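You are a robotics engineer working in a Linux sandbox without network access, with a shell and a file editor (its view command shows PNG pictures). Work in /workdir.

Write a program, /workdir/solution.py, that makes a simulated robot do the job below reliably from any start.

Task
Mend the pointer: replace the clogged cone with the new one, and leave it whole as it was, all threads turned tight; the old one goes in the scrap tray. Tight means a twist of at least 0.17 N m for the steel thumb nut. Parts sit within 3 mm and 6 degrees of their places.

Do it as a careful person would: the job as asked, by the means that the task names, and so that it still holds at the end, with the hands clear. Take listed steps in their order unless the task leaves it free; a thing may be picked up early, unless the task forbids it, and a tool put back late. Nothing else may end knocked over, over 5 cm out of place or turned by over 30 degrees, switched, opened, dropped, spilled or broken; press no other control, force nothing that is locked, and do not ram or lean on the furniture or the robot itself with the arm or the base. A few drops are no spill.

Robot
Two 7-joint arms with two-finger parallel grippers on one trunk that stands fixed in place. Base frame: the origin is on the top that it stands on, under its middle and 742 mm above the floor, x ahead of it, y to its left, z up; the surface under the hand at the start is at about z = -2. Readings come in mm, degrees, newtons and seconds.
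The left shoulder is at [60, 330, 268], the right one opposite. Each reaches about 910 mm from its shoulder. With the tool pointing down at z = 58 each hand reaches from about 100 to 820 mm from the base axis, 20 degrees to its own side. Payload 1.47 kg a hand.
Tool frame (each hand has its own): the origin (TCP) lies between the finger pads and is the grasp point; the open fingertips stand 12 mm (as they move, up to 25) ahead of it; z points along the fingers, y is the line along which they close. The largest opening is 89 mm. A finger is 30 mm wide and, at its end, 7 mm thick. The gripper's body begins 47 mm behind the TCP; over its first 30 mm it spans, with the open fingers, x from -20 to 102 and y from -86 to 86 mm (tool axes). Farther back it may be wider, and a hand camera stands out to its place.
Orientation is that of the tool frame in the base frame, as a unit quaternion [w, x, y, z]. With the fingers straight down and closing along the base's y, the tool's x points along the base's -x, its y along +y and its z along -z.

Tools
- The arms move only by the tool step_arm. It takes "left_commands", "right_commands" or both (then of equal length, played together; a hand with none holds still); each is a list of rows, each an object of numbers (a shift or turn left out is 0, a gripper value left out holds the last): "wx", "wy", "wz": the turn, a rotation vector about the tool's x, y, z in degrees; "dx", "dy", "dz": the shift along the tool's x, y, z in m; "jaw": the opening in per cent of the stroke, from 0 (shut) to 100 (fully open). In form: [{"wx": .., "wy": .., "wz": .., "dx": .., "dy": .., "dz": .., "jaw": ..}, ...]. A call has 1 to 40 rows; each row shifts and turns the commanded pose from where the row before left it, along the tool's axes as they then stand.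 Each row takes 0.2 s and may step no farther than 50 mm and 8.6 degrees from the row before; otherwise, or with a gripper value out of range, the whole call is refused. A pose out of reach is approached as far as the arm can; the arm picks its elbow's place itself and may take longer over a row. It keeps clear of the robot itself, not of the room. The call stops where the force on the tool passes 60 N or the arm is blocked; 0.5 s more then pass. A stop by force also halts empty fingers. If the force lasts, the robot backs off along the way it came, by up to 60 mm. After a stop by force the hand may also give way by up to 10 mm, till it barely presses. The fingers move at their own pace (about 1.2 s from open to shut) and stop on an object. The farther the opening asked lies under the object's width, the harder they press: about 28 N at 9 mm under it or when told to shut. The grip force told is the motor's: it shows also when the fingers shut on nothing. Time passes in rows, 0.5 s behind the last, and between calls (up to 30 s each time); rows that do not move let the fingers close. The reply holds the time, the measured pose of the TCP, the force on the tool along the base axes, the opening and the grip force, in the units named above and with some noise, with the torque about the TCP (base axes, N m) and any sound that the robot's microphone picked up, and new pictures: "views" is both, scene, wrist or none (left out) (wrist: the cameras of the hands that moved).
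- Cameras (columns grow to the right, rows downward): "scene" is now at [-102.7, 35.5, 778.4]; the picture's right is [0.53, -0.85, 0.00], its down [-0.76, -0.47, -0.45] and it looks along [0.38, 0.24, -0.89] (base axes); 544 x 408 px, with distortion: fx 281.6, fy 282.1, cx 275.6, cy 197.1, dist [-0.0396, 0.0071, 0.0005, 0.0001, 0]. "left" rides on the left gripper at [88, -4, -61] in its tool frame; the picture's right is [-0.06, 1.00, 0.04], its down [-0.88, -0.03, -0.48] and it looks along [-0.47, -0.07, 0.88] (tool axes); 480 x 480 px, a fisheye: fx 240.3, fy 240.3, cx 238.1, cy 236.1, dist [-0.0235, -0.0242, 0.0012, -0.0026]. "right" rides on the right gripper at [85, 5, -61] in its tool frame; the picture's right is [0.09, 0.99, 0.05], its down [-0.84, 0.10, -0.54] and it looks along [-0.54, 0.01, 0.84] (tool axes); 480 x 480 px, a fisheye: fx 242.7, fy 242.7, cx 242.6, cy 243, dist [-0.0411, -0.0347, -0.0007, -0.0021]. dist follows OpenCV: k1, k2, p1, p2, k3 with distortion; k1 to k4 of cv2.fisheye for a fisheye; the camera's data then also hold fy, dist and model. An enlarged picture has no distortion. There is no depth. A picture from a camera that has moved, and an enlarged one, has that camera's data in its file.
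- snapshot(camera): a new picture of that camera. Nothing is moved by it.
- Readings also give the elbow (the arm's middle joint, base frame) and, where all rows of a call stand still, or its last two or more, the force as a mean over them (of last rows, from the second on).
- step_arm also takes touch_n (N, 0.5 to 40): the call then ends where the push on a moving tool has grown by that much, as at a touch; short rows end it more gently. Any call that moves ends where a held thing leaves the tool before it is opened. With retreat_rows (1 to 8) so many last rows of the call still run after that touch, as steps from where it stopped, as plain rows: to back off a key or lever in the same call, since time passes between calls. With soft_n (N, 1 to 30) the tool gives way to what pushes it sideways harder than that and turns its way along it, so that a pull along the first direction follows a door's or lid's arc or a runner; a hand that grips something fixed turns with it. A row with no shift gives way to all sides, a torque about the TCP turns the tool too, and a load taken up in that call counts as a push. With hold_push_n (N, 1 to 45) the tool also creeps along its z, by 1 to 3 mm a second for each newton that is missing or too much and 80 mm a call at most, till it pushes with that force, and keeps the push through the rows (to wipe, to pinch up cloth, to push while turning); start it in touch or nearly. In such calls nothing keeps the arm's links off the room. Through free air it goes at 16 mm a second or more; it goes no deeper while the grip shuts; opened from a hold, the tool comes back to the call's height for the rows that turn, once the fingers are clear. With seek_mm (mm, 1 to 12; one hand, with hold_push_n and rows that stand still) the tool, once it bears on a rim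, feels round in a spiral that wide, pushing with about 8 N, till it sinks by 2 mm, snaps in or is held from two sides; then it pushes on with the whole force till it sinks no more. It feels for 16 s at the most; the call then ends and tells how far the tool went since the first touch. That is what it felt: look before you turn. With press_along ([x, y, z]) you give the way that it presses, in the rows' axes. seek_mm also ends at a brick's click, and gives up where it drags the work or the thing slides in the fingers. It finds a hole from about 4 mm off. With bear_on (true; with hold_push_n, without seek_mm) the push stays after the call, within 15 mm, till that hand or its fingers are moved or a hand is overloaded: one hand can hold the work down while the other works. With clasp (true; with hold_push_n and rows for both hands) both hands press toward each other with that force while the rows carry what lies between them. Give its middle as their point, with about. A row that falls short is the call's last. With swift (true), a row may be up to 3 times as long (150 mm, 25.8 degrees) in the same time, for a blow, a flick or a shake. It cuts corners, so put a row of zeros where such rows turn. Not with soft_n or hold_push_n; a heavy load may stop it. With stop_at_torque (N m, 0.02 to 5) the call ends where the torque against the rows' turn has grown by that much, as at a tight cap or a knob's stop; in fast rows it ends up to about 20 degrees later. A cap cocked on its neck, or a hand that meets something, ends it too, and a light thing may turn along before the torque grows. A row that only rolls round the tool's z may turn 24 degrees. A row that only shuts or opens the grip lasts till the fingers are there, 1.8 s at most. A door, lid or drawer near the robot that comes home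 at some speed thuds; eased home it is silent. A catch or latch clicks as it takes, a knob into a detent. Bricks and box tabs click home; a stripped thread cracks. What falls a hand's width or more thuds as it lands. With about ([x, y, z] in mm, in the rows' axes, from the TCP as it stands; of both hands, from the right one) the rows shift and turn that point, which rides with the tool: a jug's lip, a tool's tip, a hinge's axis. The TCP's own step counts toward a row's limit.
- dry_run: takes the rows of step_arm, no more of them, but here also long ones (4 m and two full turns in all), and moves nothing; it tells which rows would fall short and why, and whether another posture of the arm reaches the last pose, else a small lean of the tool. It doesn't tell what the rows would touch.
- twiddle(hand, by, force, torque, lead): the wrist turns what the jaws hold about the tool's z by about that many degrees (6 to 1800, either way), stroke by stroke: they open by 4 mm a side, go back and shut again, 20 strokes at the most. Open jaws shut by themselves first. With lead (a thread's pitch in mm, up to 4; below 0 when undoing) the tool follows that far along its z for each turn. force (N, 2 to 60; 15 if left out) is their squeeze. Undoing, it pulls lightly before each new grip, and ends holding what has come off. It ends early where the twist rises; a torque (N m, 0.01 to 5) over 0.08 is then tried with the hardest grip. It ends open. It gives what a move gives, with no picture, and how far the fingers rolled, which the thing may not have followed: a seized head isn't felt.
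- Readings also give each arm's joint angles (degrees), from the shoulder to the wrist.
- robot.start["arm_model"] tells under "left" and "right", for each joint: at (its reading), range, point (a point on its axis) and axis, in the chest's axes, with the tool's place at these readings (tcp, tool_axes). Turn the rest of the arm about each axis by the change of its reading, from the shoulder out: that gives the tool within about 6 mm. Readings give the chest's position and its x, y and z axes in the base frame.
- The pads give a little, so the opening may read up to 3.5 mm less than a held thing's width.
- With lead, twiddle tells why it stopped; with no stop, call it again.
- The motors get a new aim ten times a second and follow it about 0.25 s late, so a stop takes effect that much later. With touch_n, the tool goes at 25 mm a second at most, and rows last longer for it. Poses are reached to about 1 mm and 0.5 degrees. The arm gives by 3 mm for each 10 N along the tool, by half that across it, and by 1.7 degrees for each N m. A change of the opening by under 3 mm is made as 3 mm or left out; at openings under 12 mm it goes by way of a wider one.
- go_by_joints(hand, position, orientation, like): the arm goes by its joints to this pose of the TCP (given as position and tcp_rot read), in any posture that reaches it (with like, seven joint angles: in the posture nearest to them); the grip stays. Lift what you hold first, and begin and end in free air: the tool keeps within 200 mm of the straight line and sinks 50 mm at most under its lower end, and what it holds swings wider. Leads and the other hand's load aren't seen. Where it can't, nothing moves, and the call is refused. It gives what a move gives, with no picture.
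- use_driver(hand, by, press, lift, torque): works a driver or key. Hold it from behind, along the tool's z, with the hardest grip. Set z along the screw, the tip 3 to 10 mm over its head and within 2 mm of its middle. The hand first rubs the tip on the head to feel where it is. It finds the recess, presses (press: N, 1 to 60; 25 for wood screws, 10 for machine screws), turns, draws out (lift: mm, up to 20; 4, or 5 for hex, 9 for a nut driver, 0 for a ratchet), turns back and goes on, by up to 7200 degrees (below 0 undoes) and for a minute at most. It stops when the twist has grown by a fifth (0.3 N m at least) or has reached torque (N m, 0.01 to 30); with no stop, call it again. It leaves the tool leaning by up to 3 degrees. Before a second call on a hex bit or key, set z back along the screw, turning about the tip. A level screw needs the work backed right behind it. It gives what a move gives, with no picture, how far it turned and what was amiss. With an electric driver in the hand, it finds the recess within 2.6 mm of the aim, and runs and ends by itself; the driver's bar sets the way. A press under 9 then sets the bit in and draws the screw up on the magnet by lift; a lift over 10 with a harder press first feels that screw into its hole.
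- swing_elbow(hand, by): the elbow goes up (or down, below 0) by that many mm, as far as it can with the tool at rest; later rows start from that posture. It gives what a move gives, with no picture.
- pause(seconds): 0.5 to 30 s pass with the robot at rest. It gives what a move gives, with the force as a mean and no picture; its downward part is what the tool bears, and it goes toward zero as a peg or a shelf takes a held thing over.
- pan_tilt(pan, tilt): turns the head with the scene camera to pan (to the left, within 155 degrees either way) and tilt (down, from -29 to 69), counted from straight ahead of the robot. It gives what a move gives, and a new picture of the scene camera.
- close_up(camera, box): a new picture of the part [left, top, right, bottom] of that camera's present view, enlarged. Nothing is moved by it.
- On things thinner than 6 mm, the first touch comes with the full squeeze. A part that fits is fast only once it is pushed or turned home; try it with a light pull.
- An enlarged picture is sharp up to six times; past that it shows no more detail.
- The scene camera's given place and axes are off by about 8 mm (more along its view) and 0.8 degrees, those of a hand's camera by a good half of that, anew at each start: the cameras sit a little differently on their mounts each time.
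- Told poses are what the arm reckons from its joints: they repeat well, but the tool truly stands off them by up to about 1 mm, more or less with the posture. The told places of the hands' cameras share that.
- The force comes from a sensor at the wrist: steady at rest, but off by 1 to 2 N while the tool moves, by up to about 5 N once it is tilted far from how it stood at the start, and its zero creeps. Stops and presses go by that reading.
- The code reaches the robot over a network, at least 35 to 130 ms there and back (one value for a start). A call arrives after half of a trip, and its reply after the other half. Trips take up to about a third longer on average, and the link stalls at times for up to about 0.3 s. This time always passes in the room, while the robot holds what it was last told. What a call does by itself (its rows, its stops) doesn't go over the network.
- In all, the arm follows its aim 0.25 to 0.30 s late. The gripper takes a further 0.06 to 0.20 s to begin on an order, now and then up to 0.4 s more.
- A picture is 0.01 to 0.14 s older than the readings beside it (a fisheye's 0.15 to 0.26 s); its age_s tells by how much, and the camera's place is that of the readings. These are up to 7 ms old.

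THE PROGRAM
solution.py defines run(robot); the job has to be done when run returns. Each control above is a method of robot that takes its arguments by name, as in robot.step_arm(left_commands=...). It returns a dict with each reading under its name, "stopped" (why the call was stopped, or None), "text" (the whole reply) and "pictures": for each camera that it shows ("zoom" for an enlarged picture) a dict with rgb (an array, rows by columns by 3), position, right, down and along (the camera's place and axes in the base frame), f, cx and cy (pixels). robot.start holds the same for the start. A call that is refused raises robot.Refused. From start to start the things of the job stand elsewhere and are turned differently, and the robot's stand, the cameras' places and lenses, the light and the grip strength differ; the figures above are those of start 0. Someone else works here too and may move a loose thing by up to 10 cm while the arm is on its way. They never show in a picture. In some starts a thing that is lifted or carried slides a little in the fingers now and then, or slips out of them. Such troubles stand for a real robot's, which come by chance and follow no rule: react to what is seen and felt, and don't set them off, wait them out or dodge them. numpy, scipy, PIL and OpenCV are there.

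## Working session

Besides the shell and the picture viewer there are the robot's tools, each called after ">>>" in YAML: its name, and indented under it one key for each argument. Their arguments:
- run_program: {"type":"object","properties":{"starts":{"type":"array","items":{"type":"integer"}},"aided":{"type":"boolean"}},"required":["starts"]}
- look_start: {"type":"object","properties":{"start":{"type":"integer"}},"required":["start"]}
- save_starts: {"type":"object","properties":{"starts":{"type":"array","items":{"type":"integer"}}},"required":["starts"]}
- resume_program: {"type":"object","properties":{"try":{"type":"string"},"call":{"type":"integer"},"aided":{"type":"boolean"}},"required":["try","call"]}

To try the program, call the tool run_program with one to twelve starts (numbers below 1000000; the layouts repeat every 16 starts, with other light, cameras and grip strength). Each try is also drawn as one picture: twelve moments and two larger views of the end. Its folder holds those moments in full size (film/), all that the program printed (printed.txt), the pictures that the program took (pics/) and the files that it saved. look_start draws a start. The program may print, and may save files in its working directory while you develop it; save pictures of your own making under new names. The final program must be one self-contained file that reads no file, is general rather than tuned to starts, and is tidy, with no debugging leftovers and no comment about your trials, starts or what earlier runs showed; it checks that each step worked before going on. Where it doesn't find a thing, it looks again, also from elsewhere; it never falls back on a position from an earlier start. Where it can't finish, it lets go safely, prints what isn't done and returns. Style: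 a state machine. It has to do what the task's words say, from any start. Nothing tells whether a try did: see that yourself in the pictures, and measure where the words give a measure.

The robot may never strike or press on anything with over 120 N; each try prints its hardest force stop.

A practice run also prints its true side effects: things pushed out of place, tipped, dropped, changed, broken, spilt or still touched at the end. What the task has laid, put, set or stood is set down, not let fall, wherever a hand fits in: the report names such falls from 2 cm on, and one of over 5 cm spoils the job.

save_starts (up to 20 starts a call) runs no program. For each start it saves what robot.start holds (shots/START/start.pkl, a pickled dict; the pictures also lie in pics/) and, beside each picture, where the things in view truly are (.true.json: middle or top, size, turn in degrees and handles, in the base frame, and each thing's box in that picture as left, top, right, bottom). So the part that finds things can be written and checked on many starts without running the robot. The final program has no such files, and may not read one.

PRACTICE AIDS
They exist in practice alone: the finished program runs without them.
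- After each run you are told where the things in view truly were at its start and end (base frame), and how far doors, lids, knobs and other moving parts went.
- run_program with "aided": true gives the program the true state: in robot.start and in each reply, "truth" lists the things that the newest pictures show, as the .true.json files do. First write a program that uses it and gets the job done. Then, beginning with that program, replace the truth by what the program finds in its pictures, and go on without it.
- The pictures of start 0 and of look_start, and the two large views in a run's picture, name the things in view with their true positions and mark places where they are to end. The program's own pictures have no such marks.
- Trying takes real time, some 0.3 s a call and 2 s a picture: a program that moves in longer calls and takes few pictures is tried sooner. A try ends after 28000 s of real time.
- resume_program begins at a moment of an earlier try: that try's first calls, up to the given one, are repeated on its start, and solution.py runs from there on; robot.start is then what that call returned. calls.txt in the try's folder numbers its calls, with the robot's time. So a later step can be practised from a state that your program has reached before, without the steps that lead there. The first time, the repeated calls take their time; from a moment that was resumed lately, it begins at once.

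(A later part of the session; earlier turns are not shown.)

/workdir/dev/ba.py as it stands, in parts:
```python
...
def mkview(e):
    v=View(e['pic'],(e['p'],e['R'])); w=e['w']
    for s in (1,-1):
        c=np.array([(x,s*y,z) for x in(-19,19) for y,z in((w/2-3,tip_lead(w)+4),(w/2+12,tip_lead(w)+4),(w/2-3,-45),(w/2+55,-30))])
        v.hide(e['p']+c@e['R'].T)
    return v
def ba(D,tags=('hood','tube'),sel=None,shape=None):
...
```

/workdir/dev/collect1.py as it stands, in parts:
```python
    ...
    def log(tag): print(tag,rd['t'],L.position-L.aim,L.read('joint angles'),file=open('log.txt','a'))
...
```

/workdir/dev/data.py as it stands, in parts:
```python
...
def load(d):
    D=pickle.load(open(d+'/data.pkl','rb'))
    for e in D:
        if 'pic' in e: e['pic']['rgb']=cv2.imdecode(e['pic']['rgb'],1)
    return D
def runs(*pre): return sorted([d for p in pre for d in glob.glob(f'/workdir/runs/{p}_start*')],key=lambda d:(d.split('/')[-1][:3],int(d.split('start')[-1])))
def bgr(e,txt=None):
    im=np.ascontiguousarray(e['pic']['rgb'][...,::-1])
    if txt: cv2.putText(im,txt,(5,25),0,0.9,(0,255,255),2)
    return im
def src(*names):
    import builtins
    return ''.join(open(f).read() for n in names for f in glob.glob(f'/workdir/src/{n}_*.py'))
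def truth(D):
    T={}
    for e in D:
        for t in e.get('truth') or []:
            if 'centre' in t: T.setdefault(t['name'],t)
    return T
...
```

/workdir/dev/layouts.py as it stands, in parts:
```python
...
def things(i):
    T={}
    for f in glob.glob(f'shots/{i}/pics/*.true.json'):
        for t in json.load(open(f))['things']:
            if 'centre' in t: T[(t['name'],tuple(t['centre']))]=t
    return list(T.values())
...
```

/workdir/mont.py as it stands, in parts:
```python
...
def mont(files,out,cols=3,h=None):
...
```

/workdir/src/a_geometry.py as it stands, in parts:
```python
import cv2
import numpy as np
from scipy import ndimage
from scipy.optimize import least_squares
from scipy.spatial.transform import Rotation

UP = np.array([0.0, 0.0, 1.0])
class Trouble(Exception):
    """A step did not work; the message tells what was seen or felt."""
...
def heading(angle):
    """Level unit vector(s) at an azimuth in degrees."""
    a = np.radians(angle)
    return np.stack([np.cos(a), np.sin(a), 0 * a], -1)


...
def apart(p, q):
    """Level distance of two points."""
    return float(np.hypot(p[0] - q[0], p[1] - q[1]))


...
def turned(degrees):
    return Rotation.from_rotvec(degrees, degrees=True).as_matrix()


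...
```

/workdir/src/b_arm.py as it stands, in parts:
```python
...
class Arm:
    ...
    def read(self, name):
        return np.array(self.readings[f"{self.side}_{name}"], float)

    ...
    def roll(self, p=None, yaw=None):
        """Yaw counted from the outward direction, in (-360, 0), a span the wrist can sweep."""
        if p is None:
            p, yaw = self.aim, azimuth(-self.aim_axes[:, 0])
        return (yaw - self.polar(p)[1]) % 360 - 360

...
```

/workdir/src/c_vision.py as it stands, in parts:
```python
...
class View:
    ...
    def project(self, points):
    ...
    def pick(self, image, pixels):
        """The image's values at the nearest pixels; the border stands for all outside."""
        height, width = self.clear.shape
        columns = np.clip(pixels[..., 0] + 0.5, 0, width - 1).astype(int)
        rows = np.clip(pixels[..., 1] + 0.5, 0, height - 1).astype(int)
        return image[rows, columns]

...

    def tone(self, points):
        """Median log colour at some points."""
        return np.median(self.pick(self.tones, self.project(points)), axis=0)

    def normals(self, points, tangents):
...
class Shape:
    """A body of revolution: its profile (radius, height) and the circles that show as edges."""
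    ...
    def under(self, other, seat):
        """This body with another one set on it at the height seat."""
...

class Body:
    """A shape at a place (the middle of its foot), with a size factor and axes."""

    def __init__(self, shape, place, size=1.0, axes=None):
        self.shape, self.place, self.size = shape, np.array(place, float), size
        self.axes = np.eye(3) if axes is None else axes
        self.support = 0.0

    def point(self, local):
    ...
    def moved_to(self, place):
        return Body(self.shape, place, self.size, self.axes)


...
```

View /tmp/m.png

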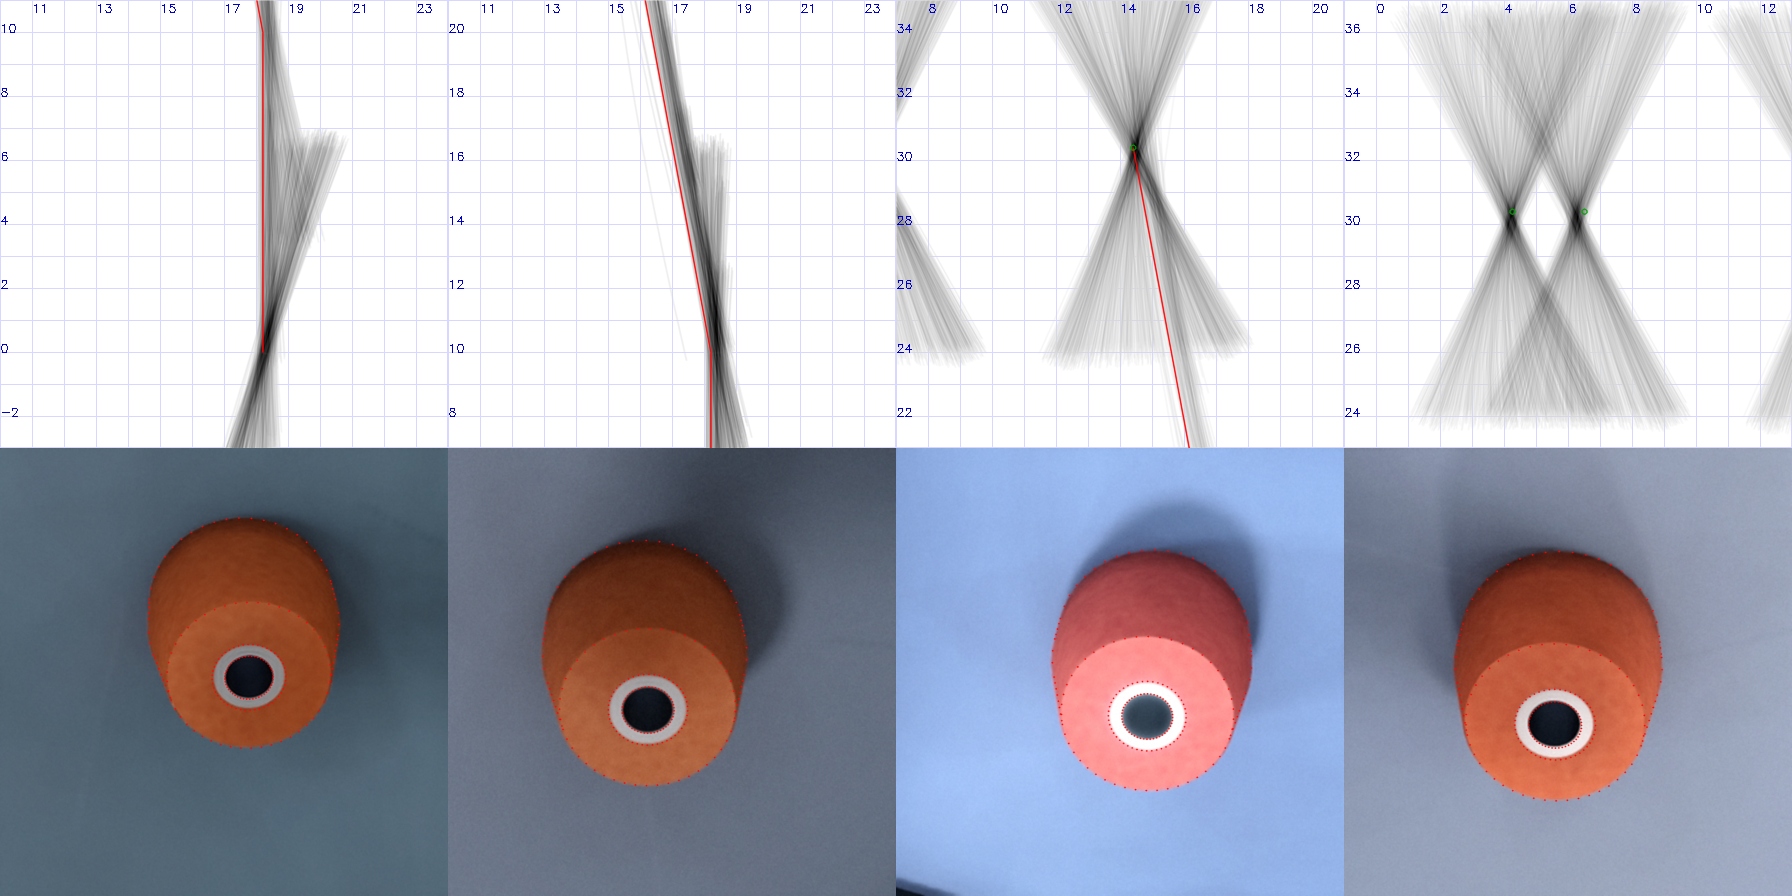

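```bash
cd /workdir && cat > src/d_shapes.py <<'E'


# Shapes in mm at size 1; the real size is measured.
FLANGE, BOSS = 21.0, 29.0
BASE = Shape([(47.5, 0), (47.9, 2.5), (47.9, 12), (38.4, FLANGE), (24, FLANGE), (24, 27.5),
              (22.5, BOSS), (3.9, BOSS), (3.9, 85.8), (2.8, 87)], [(22.5, BOSS), (2.8, 87)])
CONE = Shape([(18.3, 0), (18.3, 10.5), (14.45, 30.2)], [(14.45, 30.2), (6.25, 30.2), (4.2, 30.2)])
COLLAR = Shape([(10.9, 0), (11.3, 0.5), (11.3, 14.5), (10.8, 15)], [(10.8, 15), (4.6, 15)])
NUT = Shape([(7.5, 0), (7.5, 5), (12.5, 5), (12.5, 14), (11.5, 15)], [(11.5, 15), (4.2, 15)])
HOOD = Shape([(27, 0), (27, 71.5), (26.5, 73.7), (25, 75.4), (23, 76)], [(27, 0)])
POINTER = BASE.under(HOOD, FLANGE)
E
cat > dev/sv1.py <<'E'
exec(open('/workdir/dev/ba.py').read().split("if __name__")[0])
ims=[]
for d in runs('017','018'):
    D=load(d); e=[e for e in D if e['tag']=='survey'][0]; v=mkview(e)
    t=np.log(cv2.GaussianBlur(np.float32(e['pic']['rgb']),(0,0),1.0)+6); b=t[...,2]-t[...,0]
    ims+= [bgr(e,d[-7:]),cv2.applyColorMap(np.uint8(np.clip((b+0.3)/1.1*255,0,255)),cv2.COLORMAP_TURBO)]
mont(ims,'/tmp/m.png',8,250)
E
python3 dev/sv1.py; cat dev/e1.py | head -60; ls shots
```

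```text
def run(robot):
    sh={'last':robot.start}; L=H(robot,'left',sh)
    L.move([250,560,300],-40); L.move([250,560,150],-40)
    def s(rows,tag,**kw):
        r=robot.step_arm(left_commands=rows,**kw); sh['last']=r
        for w in rows:
            L.cp=L.cp+L.cR@np.array([w.get(k,0) for k in('dx','dy','dz')])*1000
            L.cR=L.cR@Rot.from_rotvec([w.get(k,0) for k in('wx','wy','wz')],degrees=True).as_matrix()
        print(tag,r['t'],L.cR.T@(L.p-L.cp),Rot.from_matrix(L.cR.T@L.R).as_rotvec(degrees=True),r['left_joint angles'],r['left_contact_force'],r['stopped'])
    for i in range(6): s([{}],'still')
    for i in range(8): s([{'dz':0.001}],'dz1')
    for i in range(6): s([{'dz':0.001}]*5,'dz5')
    for i in range(6): s([{'dz':0.002}]*3,'dz6touch',touch_n=4)
    for i in range(8): s([{'dx':0.0003}],'dx.3')
    for i in range(8): s([{'dx':-0.0003}],'dx-.3')
    for i in range(8): s([{'dy':0.0003}],'dy.3')
    for i in range(8): s([{'dy':-0.0003}],'dy-.3')
    for i in range(4): s([{'dz':-0.01},{},{}],'up'); s([{'dz':0.01},{},{}],'dn')
    for i in range(4): s([{'wz':20}]*3,'roll+'); s([{'wz':-20}]*3,'roll-')
    r=robot.snapshot(camera='left'); print({k:(v if k!='rgb' else 0) for k,v in r['pictures']['left'].items()}); print(r['text'])
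    r=robot.close_up(camera='left',box=[100,100,300,300]); print({k:(v if k!='rgb' else 0) for k,v in r['pictures']['zoom'].items()}); print(r['text'],list(r))
    print(repr(r['pictures']['zoom']['position'][0]),repr(r['pictures']['zoom']['right'][0]),sh['last']['left_tcp_rot'])
0
1
10
11
12
13
14
15
16
2
21
27
3
37
4
43
5
53
6
7
8
9
```

View /tmp/m.png

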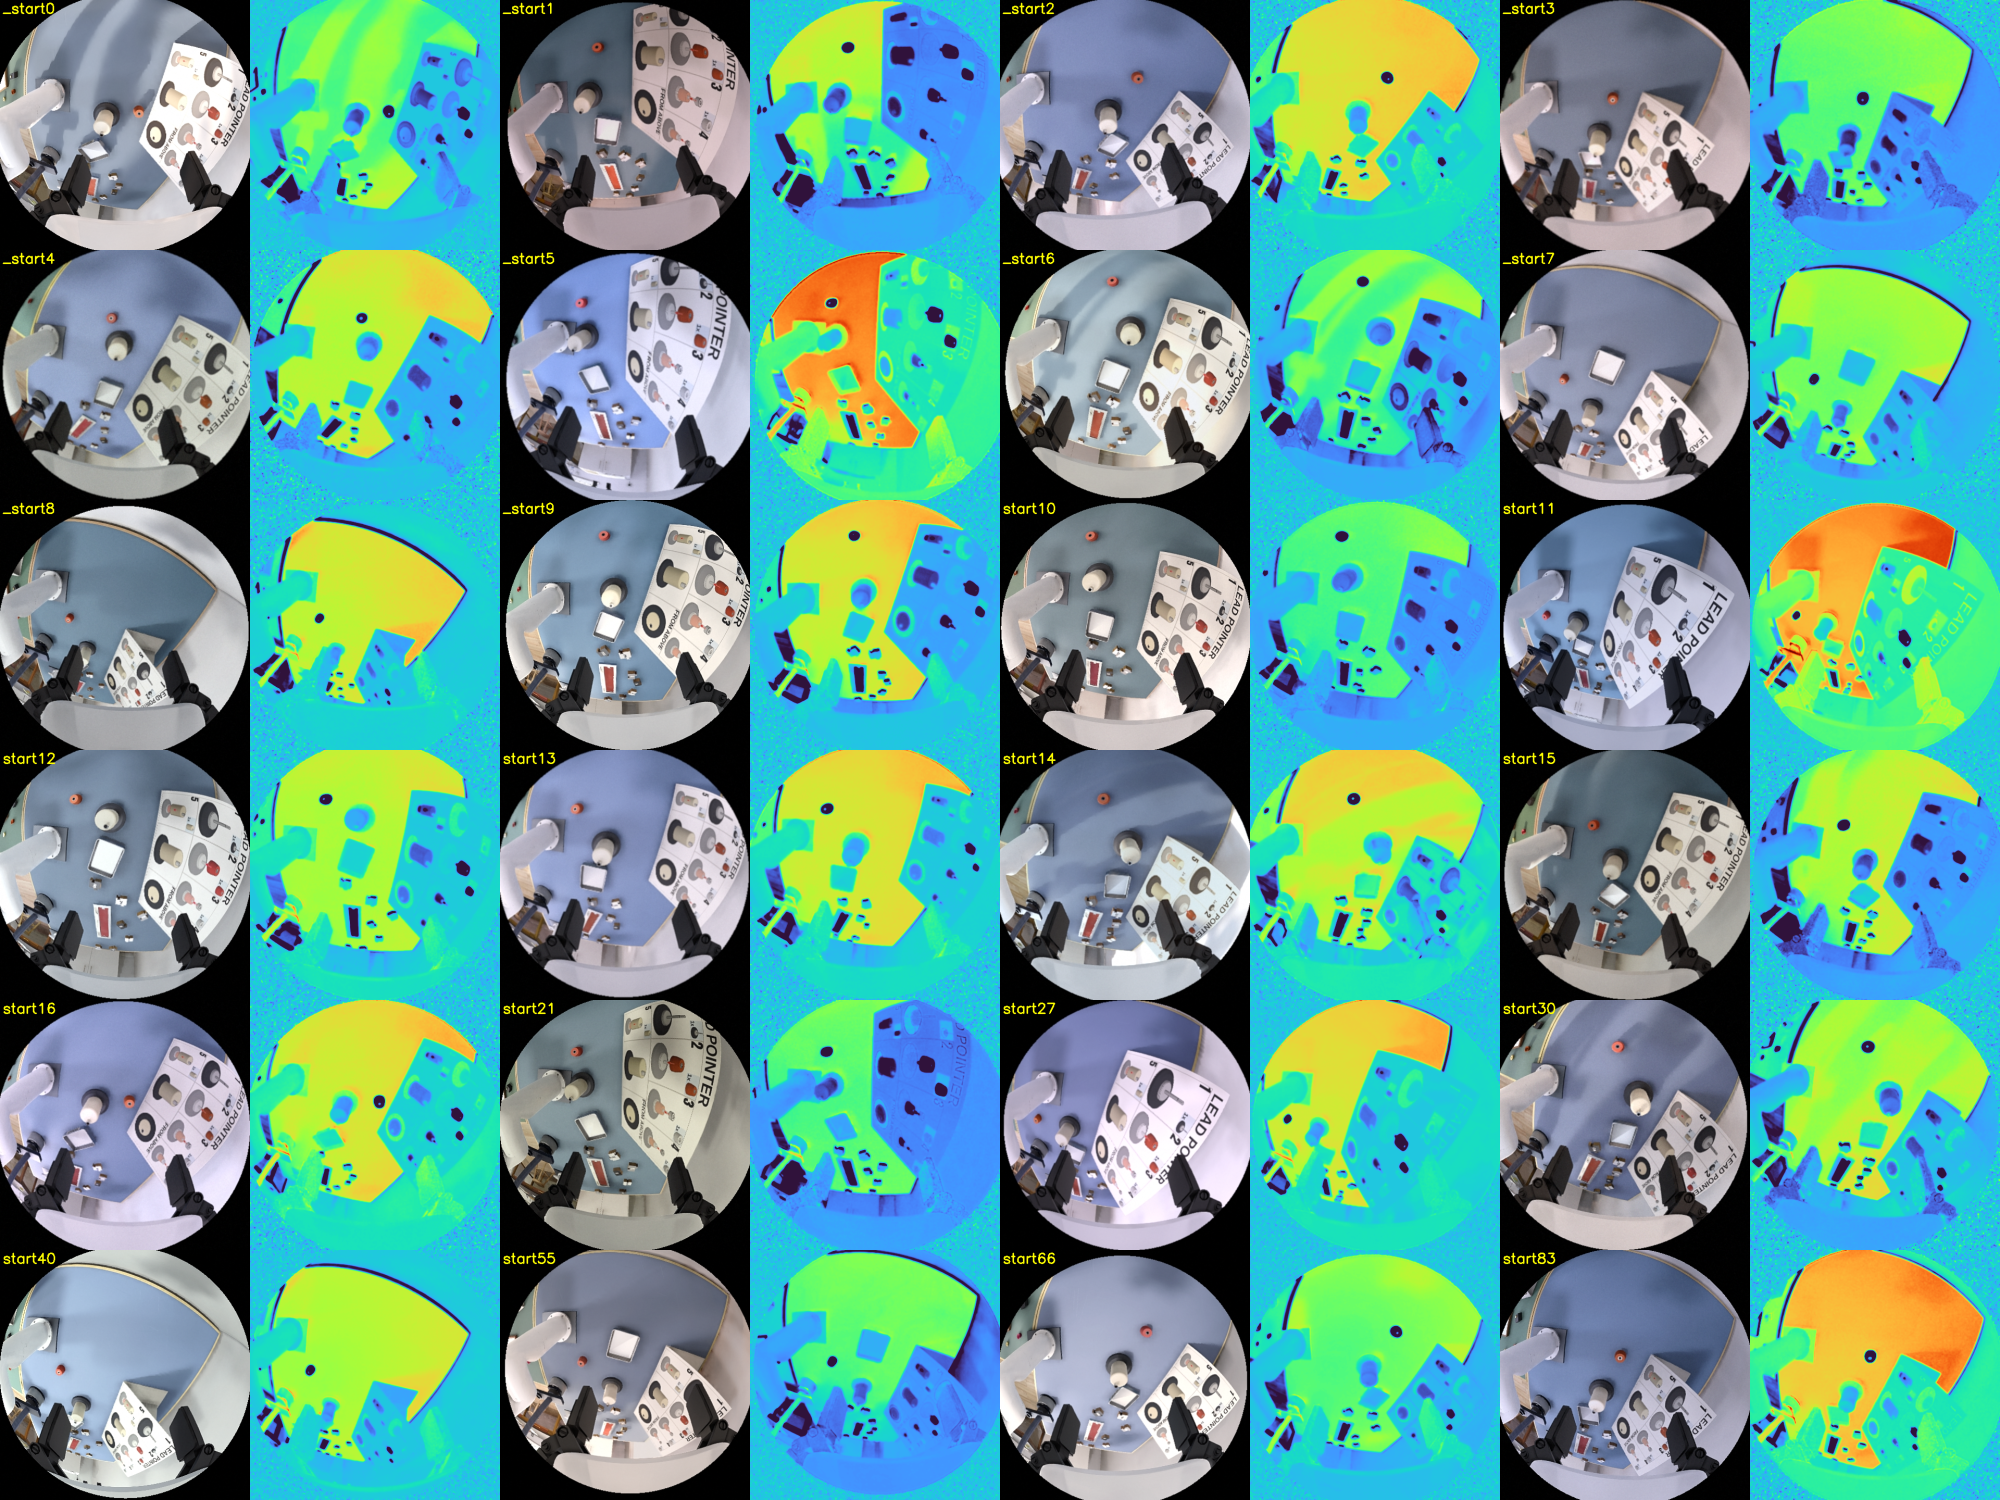

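```bash
cd /workdir && python3 - <<'E'
s=open('src/c_vision.py').read()
s=s.replace('''    def tone(self, points):
        """Median log colour at some points."""
        return np.median(self.pick(self.tones, self.project(points)), axis=0)
''','''    @cached_property
    def blueness(self):
        """Blue against red, counted from the level that parts the table from grey things."""
        blue = np.log(cv2.GaussianBlur(np.float32(self.picture["rgb"]), (0, 0), 1) + 6) @ [-1, 0, 1]
        values = blue[self.clear > 0]
        level = np.percentile(values, [20, 90]).mean()
        for _ in range(4):
            level = (np.median(values[values < level]) + np.median(values[values >= level])) / 2
        return blue - level

    @cached_property
    def bare(self):
        """The pixels that show the bare table."""
        return ndimage.binary_opening((self.blueness > 0) & (self.clear > 0), iterations=1)
''')
s=s.replace('''class Body:''','''class Rim:
    """The rim of an oblong tray."""

    def __init__(self, length, width, height):
        self.radius, self.height = np.hypot(length, width) / 2, height
        corners = np.array([(1, 1, 2), (-1, 1, 2), (-1, -1, 2), (1, -1, 2)]) * (length, width, height) / 2
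        sides = np.roll(corners, -1, 0) - corners
        shares = np.linspace(0.12, 0.88, 16)
        self.points = np.vstack([corners + share * sides for share in shares])
        self.tangents = np.tile(sides / np.linalg.norm(sides, axis=1)[:, None], (len(shares), 1))

    def outline(self, eye):
        return self.points, self.tangents


class Body:''')
s+='''

def agreement(body, views, places, slack):
    """How well the body's outline lies on the views' edges at each of the places (0 to 1)."""
    totals = np.zeros((2, len(places)))
    tiles = np.round((places - places.mean(0)) / 70)
    for tile in np.unique(tiles, axis=0):
        chosen = (tiles == tile).all(1)
        trial = body.moved_to(places[chosen].mean(0))
        for view in views:
            totals[:, chosen] += view.agreement(*trial.outline(view), places[chosen] - trial.place,
                                                slack)
    return totals[0] / np.maximum(totals[1], 0.6)
'''
open('src/c_vision.py','w').write(s)
s=open('src/a_geometry.py').read()
s=s.replace("from scipy.optimize import least_squares\n","").replace("import cv2\n","from functools import cached_property\n\nimport cv2\n",1)
open('src/a_geometry.py','w').write(s)
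open('src/d_shapes.py','a').write("TRAY = Rim(115, 95, 27)\n")
E
cat > src/e_table.py <<'E'


# ---------------------------------------------------------------- the table

class Table:
    """A map made from wide views: where the table is bare, and where tall things or walls rise."""

    CELL, CORNER, COUNT = 5.0, np.array([-250.0, -450.0]), (230, 300)

    def __init__(self, views, z):
        self.views, self.z = views, z
        grid = self.CORNER + self.CELL * np.moveaxis(np.indices(self.COUNT), 0, -1)
        self.cells = np.dstack([grid, np.full(self.COUNT, z)])
        patches, _ = ndimage.label(np.any([v.pick(v.bare, v.project(self.cells)) for v in views], 0))
        if not patches.any():
            raise Trouble("the table is not seen")
        bare = patches == np.bincount(patches[patches > 0]).argmax()
        top = np.zeros(self.COUNT, np.uint8)
        cv2.fillConvexPoly(top, cv2.convexHull(cv2.findNonZero(np.uint8(bare))), 1)
        self.room = self.depth(bare)
        self.to_wall = self.depth(top > 0)
        self.to_tall = self.depth(bare | (self.depth(self.room > -75) > 95))

    def depth(self, mask):
        """How deep each cell lies inside the mask; below zero outside it."""
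        return self.CELL * (ndimage.distance_transform_edt(mask) - ndimage.distance_transform_edt(~mask))

    def at(self, layer, points):
        index = np.moveaxis((points[..., :2] - self.CORNER) / self.CELL, -1, 0)
        return ndimage.map_coordinates(layer, index.reshape(2, -1), order=1,
                                       mode="nearest").reshape(index.shape[1:])

    def likeness(self, body, places):
        """How much each place looks like the body standing free on the table (0 to 1)."""
        ring = places[:, None] + (body.shape.radius + 15) * heading(np.arange(0, 360, 20))
        free = (self.at(self.room, ring) > 0).mean(1)
        return agreement(body, self.views, places, 5.0) * np.minimum(free / 0.6, 1)
E
cat > dev/sv2.py <<'E'
exec(open('/workdir/dev/ba.py').read().split("if __name__")[0])
exec(src('e'))
ims=[]; foot=np.array([60,330,0])
for d in runs('017','018'):
    D=load(d); V=[mkview(e) for e in D if e['tag']=='survey' and e['cam']=='left']; T=truth(D); t0=time.time()
    tb=Table(V,-2); o=''
    im=np.dstack([tb.room>0,tb.to_wall>0,tb.to_tall<0]).astype(np.uint8)*150
    for nm,sh,yaws in (('pointer base',POINTER,[0]),('new cone',CONE,[0]),('scrap tray',TRAY,range(0,180,10))):
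        r=np.linalg.norm(tb.cells-foot,axis=2)
        P=tb.cells[(tb.room<-0.3*sh.radius)&(tb.room>-sh.radius-30)&(tb.to_wall>20)&(r>100)&(r<560)]
        S=np.max([tb.likeness(Body(sh,P[0],1,turned([0,0,y])),P) for y in yaws],0)
        if sh is CONE:
            red=np.min([np.median(v.pick(v.blueness*v.clear,v.project(P[:,None]+11*heading(np.arange(0,360,45))+25*UP)),axis=1) for v in V],0); S=S*(red<-0.5)
        i=S.argmax(); far=np.linalg.norm(P-P[i],axis=1)>45
        o+=' | %4.1f %.2f %.2f'%(apart(P[i],T[nm]['centre']),S[i],S[far].max())+(' %.2f'%red[i] if sh is CONE else '')
        cv2.circle(im,tuple(int(x) for x in ((P[i,:2]-tb.CORNER)/5)[::-1]),3,(255,255,255),-1)
    print(d[-7:],o,'%.1fs'%(time.time()-t0),T['scrap tray']['size']); ims.append(np.ascontiguousarray(im[::-1,::-1]))
mont(ims,'/tmp/m.png',6)
E
python3 dev/sv2.py
```

```text
_start0  |  6.3 0.82 0.47 |  9.4 0.64 0.13 -0.86 |  9.8 0.70 0.52 1.1s [117.0, 92.0, 27.0]
_start1  |  2.8 0.85 0.40 |  4.2 0.85 0.11 -1.20 | 10.0 0.76 0.45 0.8s [118.0, 95.0, 27.0]
_start2  |  6.7 0.83 0.44 |  8.1 0.58 0.06 -1.06 | 18.4 0.80 0.50 0.5s [117.0, 93.0, 26.0]
_start3  |  8.1 0.76 0.46 |  5.8 0.67 0.09 -1.03 |  2.0 0.73 0.62 0.9s [113.0, 95.0, 27.0]
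_start4  |  4.0 0.80 0.42 |  2.2 0.52 0.09 -0.65 | 12.1 0.75 0.53 0.9s [118.0, 94.0, 27.0]
_start5  |  3.2 0.76 0.32 |  5.0 0.65 0.15 -0.80 |  8.6 0.93 0.68 0.9s [115.0, 99.0, 28.0]
_start6  |  4.2 0.79 0.52 |  3.6 0.74 0.09 -0.72 |  4.1 0.75 0.68 0.9s [115.0, 98.0, 28.0]
_start7  |  4.1 0.76 0.41 |  3.2 0.50 0.00 -0.92 |  2.2 0.84 0.68 0.8s [112.0, 97.0, 26.0]
_start8  |  8.6 0.76 0.51 |  5.1 0.51 0.02 -0.80 | 21.0 0.59 0.46 0.7s [119.0, 97.0, 28.0]
_start9  |  9.4 0.86 0.48 |  6.1 0.80 0.10 -0.81 | 14.6 0.68 0.48 0.9s [111.0, 92.0, 27.0]
start10  |  5.4 0.89 0.48 |  5.0 0.85 0.08 -0.80 |  5.0 0.85 0.66 0.9s [119.0, 97.0, 27.0]
start11  | 13.0 0.71 0.31 | 16.8 0.47 0.22 -0.85 |  8.6 0.84 0.55 1.1s [111.0, 97.0, 27.0]
start12  |  4.1 0.86 0.44 |  5.0 0.67 0.12 -0.82 |  6.7 0.89 0.49 0.9s [120.0, 95.0, 26.0]
start13  |  3.2 0.82 0.46 |  3.2 0.74 0.05 -0.79 |  3.6 0.89 0.58 0.8s [115.0, 100.0, 26.0]
start14  |  8.5 0.81 0.53 |  4.2 0.87 0.07 -0.97 | 20.6 0.74 0.52 0.7s [118.0, 95.0, 26.0]
start15  |  4.5 0.84 0.50 |  8.1 0.58 0.06 -1.23 |  5.4 0.85 0.50 0.8s [114.0, 96.0, 28.0]
start16  |  6.3 0.88 0.48 |  3.0 0.68 0.21 -0.98 |  5.7 0.82 0.64 0.9s [117.0, 92.0, 27.0]
start21  |  4.5 0.71 0.30 |  2.2 0.62 0.17 -0.80 |  2.0 0.89 0.52 1.3s [115.0, 99.0, 28.0]
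start27  |  9.4 0.79 0.36 | 12.1 0.58 0.21 -1.03 | 10.2 0.84 0.65 1.1s [111.0, 97.0, 27.0]
start30  |  7.2 0.83 0.49 |  7.6 0.49 0.11 -0.86 |  5.0 0.76 0.55 0.7s [118.0, 95.0, 26.0]
start40  |  1.0 0.65 0.30 |  5.1 0.52 0.00 -0.78 | 263.7 0.66 0.66 0.7s [119.0, 97.0, 28.0]
start55  |  6.1 0.76 0.41 |  9.2 0.53 -0.00 -0.76 |  6.7 0.84 0.62 0.8s [112.0, 97.0, 26.0]
start66  |  1.4 0.79 0.44 |  2.8 0.70 0.06 -0.78 | 17.1 0.73 0.42 0.5s [117.0, 93.0, 26.0]
start83  |  9.2 0.81 0.48 |  8.0 0.76 0.07 -1.10 | 17.0 0.72 0.50 0.9s [113.0, 95.0, 27.0]
```

View /tmp/m.png

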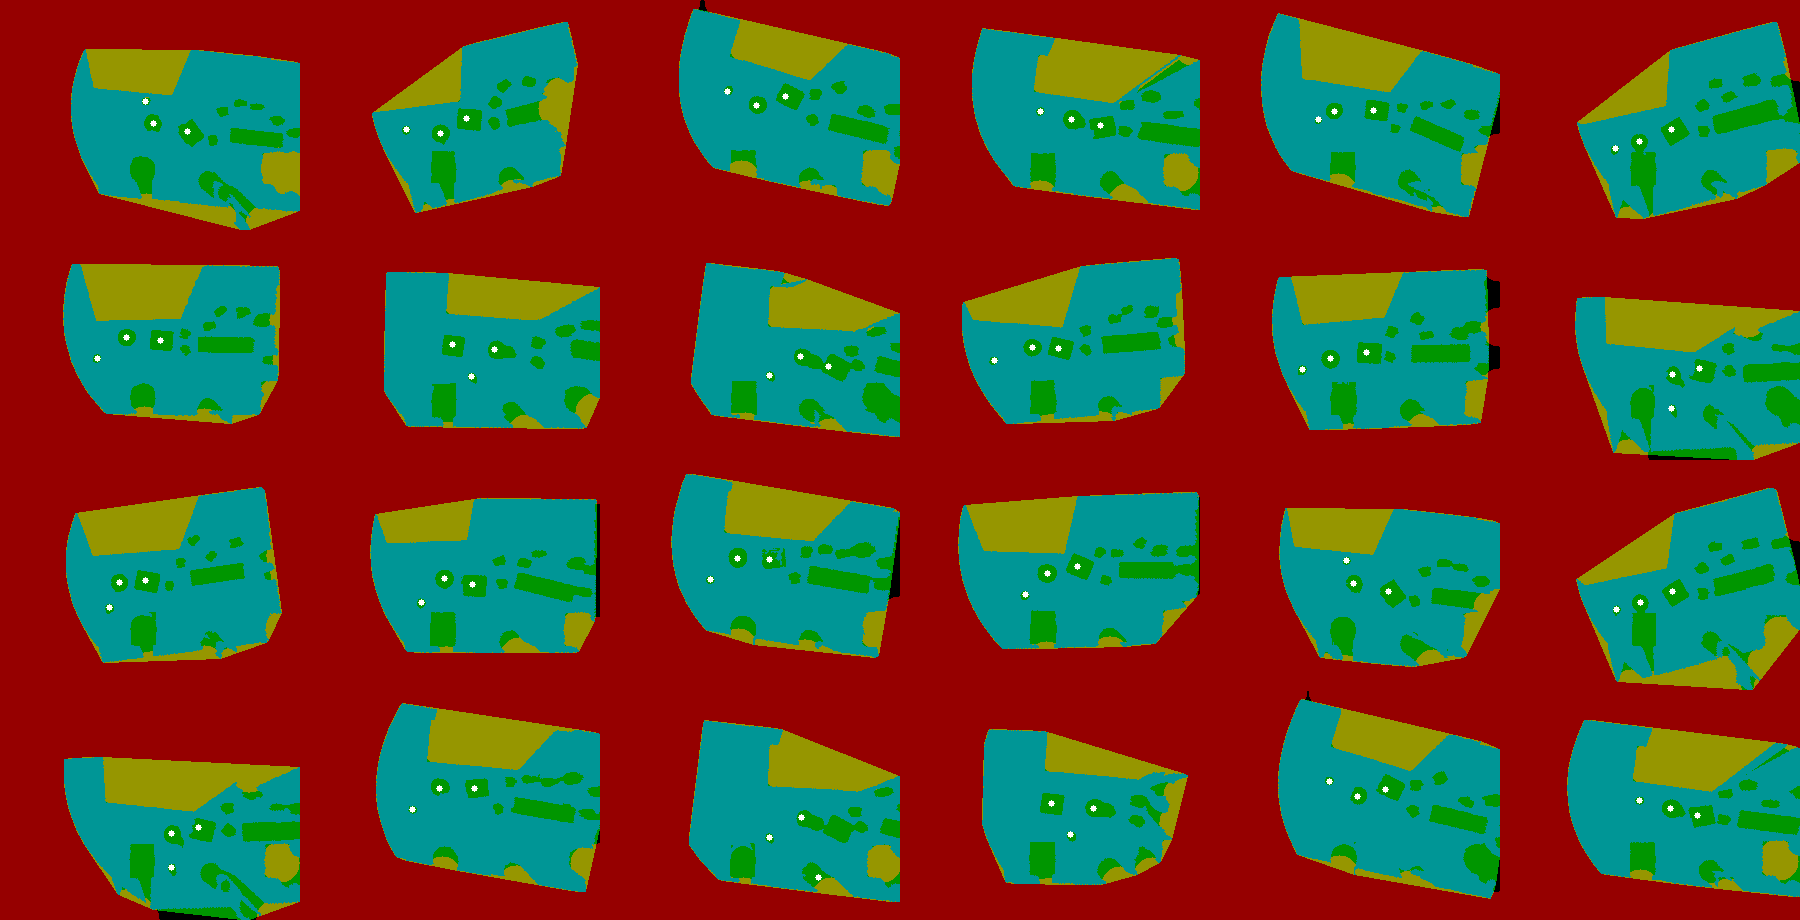

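```bash
cd /workdir && for r in 007 008; do echo == $r; sed -n '/^def run/,$p' runs/${r}_start0/solution.py | cut -c1-220 | head -40; grep -v "TRUE\|zoom" runs/${r}_start0/printed.txt | cut -c1-190 | head -26; done
```

```text
== 007
def run(robot):
    sh={'last':robot.start}; L=H(robot,'left',sh); R=H(robot,'right',sh)
    T=truth(robot.start)
    c=np.array(T['pointer hood']['centre']); x,y=c[:2]
    az=90; M=lean_R(az,45); u=np.array([np.cos(np.radians(az)),np.sin(np.radians(az)),0])
    tipmid=np.array([x,y,19+4.5])-u*36
    P=tipmid-M[:,2]*24.4
    R.move(P-u*30+[0,0,120],M,jaw=0); print(R.g('joint angles'))
    R.move(P+[0,0,12],M,step=15)
    R.zoom([x,y-30,19],70)
    R.move(P+[0,0,-8],M,step=1,touch_n=3)
    L.move([x,y+40,200],-90)
    L.zoom([x,y-30,19],60)
    L.move([x,y,150],-90)
    L.move([x,y,92],-90,step=15);print(L.g('joint angles'))
    L.jaw(40)
    r=R.step([{}]*10,hold_push_n=25,press_along=list(R.R.T@[0,0,-1]),bear_on=True,views='both'); truth(r)
    for i in range(14):
        r=L.step([{'dz':-0.001}],views='scene'); truth(r); print('   R',R.p,R.g('contact_force'))
        if i>3 and L.g('contact_force')[2]>-3: break
    R.zoom([x,y-30,19],70)
    L.move([x,y,190],-90,step=10)
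    truth(L.zoom([x,y,60],70))
    R.zoom([x,y,50],90)
[move [286.   194.75 160.75]] t=2.8 p=[286.1 194.4 160.9] yaw=-0.1 F=[1.4, -0.3, 1.5] T=[-0.13, 0.16, 0.16] w=0.0 g=20.4 stop=None []
[2.8, 24.0, 69.5, 131.3, 56.2, -3.8, -175.2]
[move [286.   224.75  52.75]] t=5.2 p=[285.6 224.7  52.6] yaw=-0.1 F=[1.7, -0.4, 1.3] T=[-0.09, 0.18, 0.18] w=0.0 g=20.6 stop=None []
[move [286.   224.75  32.75]] t=9.4 p=[285.6 224.5  38.4] yaw=0.4 F=[1.6, -1.1, 1.7] T=[-0.09, 0.17, 0.17] w=0.0 g=20.3 stop=stopped in row 17 (right hand): the force on the tool changed by 
[move [286. 318. 200.]] t=12.5 p=[285.7 317.2 199.1] yaw=-90.2 F=[-0.2, -0.1, -0.1] T=[0.01, -0.02, -0.01] w=88.8 g=0.0 stop=None []
[move [286. 278. 150.]] t=14.0 p=[286.3 279.  150.9] yaw=-90.0 F=[0.1, 0.1, 0.2] T=[-0.02, 0.02, 0.0] w=88.8 g=0.1 stop=None []
[move [286. 278.  92.]] t=15.4 p=[285.6 277.2  92.2] yaw=-90.0 F=[0.0, 0.1, 0.0] T=[-0.02, 0.0, -0.01] w=88.8 g=0.1 stop=None []
[-6.2, -39.9, 24.4, 173.1, 22.1, 46.4, 87.4]
[jaw] t=17.5 p=[285.2 277.1  92.3] yaw=-90.0 F=[-1.8, -0.2, 0.5] T=[0.01, 0.01, -0.01] w=52.8 g=28.1 stop=None []
[step] t=20.1 p=[285.7 224.5  38.3] yaw=0.6 F=[-1.3, -12.6, 24.7] T=[0.0, 0.38, 0.25] w=0.0 g=20.8 stop=None []
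[step] t=21.0 p=[285.4 277.7  92.3] yaw=-90.0 F=[-1.9, -1.2, 0.0] T=[-0.02, -0.03, -0.05] w=52.8 g=28.1 stop=None []
   R [285.9 225.   38.3] [-1.1, -11.4, 23.9]
[step] t=21.9 p=[285.6 277.8  92.2] yaw=-90.0 F=[-2.5, -0.7, -0.5] T=[-0.01, 0.0, -0.04] w=52.8 g=28.7 stop=None []
   R [285.9 225.   38.3] [-1.0, -11.6, 24.2]
[step] t=22.7 p=[285.5 277.9  92.3] yaw=-89.8 F=[1.3, 2.8, -6.3] T=[0.02, -0.06, 0.0] w=52.8 g=27.8 stop=None []
   R [285.8 225.4  38.2] [-0.9, -11.1, 24.3]
[step] t=23.6 p=[285.5 278.   92.3] yaw=-89.8 F=[2.2, 2.3, -9.0] T=[0.02, -0.11, 0.02] w=52.8 g=27.5 stop=None []
   R [285.8 225.4  38.1] [-0.9, -11.2, 23.8]
[step] t=24.5 p=[285.3 278.1  92.3] yaw=-89.8 F=[3.3, 1.8, -11.9] T=[0.04, -0.14, 0.07] w=52.8 g=27.4 stop=None []
   R [285.8 225.6  38.1] [-0.6, -10.3, 23.4]
[step] t=25.3 p=[284.7 278.3  92.2] yaw=-89.7 F=[3.8, 2.2, -14.0] T=[0.06, -0.21, 0.09] w=52.8 g=28.2 stop=None []
   R [285.7 225.9  38. ] [-1.0, -9.5, 23.2]
[step] t=26.2 p=[284.6 278.4  92.3] yaw=-89.8 F=[3.6, 2.3, -14.0] T=[0.07, -0.22, 0.07] w=52.8 g=27.7 stop=None []
   R [285.6 225.9  38. ] [-0.9, -9.7, 23.5]
[step] t=27.1 p=[284.6 278.7  92.3] yaw=-89.8 F=[2.3, 2.0, -15.6] T=[0.05, -0.26, 0.05] w=52.8 g=28.1 stop=None []
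   R [285.6 226.2  38. ] [-1.0, -10.2, 25.2]
== 008
def run(robot):
    sh={'last':robot.start}; L=H(robot,'left',sh); R=H(robot,'right',sh)
    L.upd(robot.pause(seconds=0.5))
    x,y=285.3,279.6
    L.move([290,460,190],-90)
    L.move([290,460,82],-90)
    L.move([290,460,60],-90,step=1,touch_n=2)
    L.jaw(80)
    L.move([290,460,170],-90)
    truth(L.zoom([290,460,50],60))
    L.move([x,y,150],-90,jaw=45)
    truth(L.zoom([x,y,60],60))
    L.zoom([x,y,80],35)
    L.move([x,y,102.5],-90,step=10)
    L.zoom([x,y,75],50)
    L.jaw(10)
    R.zoom([x,y,75],50)
    print('   R',R.p,R.g('contact_force'))
    for i in range(8):
        r=L.step([{'wz':-1}]*3+[{}]*2,views='wrist'); truth(r)
    r=robot.twiddle(hand='left',by=-720,force=15,lead=-1.0); L.upd(r,'tw'); print(r['text'])
    truth(R.zoom([x,y,75],50))
[] t=32.2 p=[285.8 278.2 190.1] yaw=-89.8 F=[-0.2, -0.2, -0.4] T=[0.02, -0.03, 0.0] w=52.8 g=27.8 stop=None []
[move [290. 460. 190.]] t=34.3 p=[290.9 460.6 190.5] yaw=-89.9 F=[0.1, -0.1, -0.2] T=[0.01, 0.0, 0.0] w=52.8 g=28.1 stop=None []
[move [290. 460.  82.]] t=35.8 p=[289.2 459.5  82.2] yaw=-90.0 F=[0.1, -0.1, 0.0] T=[0.01, 0.0, 0.01] w=52.8 g=27.4 stop=None []
[move [290. 460.  60.]] t=39.1 p=[289.5 459.4  71.5] yaw=-90.0 F=[-0.1, -0.5, 0.3] T=[-0.01, 0.0, 0.0] w=52.8 g=28.2 stop=stopped in row 14 (left hand): the force on the tool changed by as m
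[jaw] t=41.0 p=[289.5 459.4  71.6] yaw=-90.0 F=[0.1, -0.2, -0.2] T=[0.03, 0.01, -0.01] w=80.0 g=0.1 stop=None []
[move [290. 460. 170.]] t=42.5 p=[289.8 461.  170.6] yaw=-90.0 F=[-0.1, -0.2, -0.1] T=[0.02, -0.01, 0.0] w=80.0 g=0.0 stop=None []
[move [285.3 279.6 150. ]] t=44.9 p=[285.6 278.4 149.2] yaw=-89.9 F=[0.4, -0.3, 0.0] T=[0.03, 0.04, 0.0] w=44.8 g=0.0 stop=None []
[move [285.3 279.6 102.5]] t=47.0 p=[285.6 280.2 102.5] yaw=-89.8 F=[0.0, -0.1, 0.1] T=[0.01, -0.01, 0.0] w=44.8 g=0.1 stop=None []
[jaw] t=49.1 p=[285.  280.2 102.6] yaw=-89.8 F=[-2.5, 0.1, 0.2] T=[0.04, 0.03, -0.04] w=24.4 g=28.4 stop=None []
   R [287.2 224.5  35.8] [0.1, -12.7, 24.2]
[step] t=51.0 p=[285.  280.3 102.7] yaw=-87.2 F=[-1.0, 0.4, 0.1] T=[0.06, -0.12, -0.07] w=24.4 g=27.9 stop=None []
[step] t=52.7 p=[285.1 280.4 102.6] yaw=-84.3 F=[-0.8, 0.5, 0.2] T=[0.05, -0.13, -0.07] w=24.4 g=27.9 stop=None []
[step] t=54.3 p=[285.1 280.5 102.6] yaw=-81.2 F=[-0.9, 2.9, 0.9] T=[0.02, 0.13, -0.03] w=24.4 g=27.7 stop=None []
[step] t=56.0 p=[285.2 280.4 102.7] yaw=-78.1 F=[-1.9, 2.7, 0.8] T=[0.08, 0.03, -0.02] w=24.4 g=27.9 stop=None []
[step] t=57.8 p=[285.3 280.5 102.7] yaw=-75.0 F=[-1.3, 3.4, 0.9] T=[0.07, 0.02, 0.0] w=24.4 g=27.7 stop=None []
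[step] t=59.5 p=[285.4 280.5 102.7] yaw=-72.2 F=[-1.6, 2.7, 0.9] T=[0.1, 0.0, -0.03] w=24.4 g=27.9 stop=None []
[step] t=61.1 p=[285.5 280.6 102.7] yaw=-69.0 F=[-1.1, 3.1, 0.6] T=[0.04, 0.13, -0.01] w=24.4 g=27.8 stop=None []
[step] t=62.8 p=[285.5 280.7 102.7] yaw=-66.3 F=[-0.1, 0.3, 0.2] T=[0.02, 0.04, -0.02] w=24.4 g=27.9 stop=None []
[tw] t=122.9 p=[285.2 285.5 104.7] yaw=-65.9 F=[0.1, -0.2, 0.3] T=[0.01, 0.02, 0.0] w=37.6 g=0.1 stop=None ['fingers rolled: -720.0', 'strokes: 5']
t: 122.9
left_position: [285.2, 285.5, 104.7]
left_tcp_rot: [0.006, 0.544, 0.839, -0.002]
left_contact_force: [0.1, -0.2, 0.3]
left_mean force: [0.12, -0.09, 0.16]
left_torque: [0.01, 0.02, 0.0]
left_width: 37.6
```

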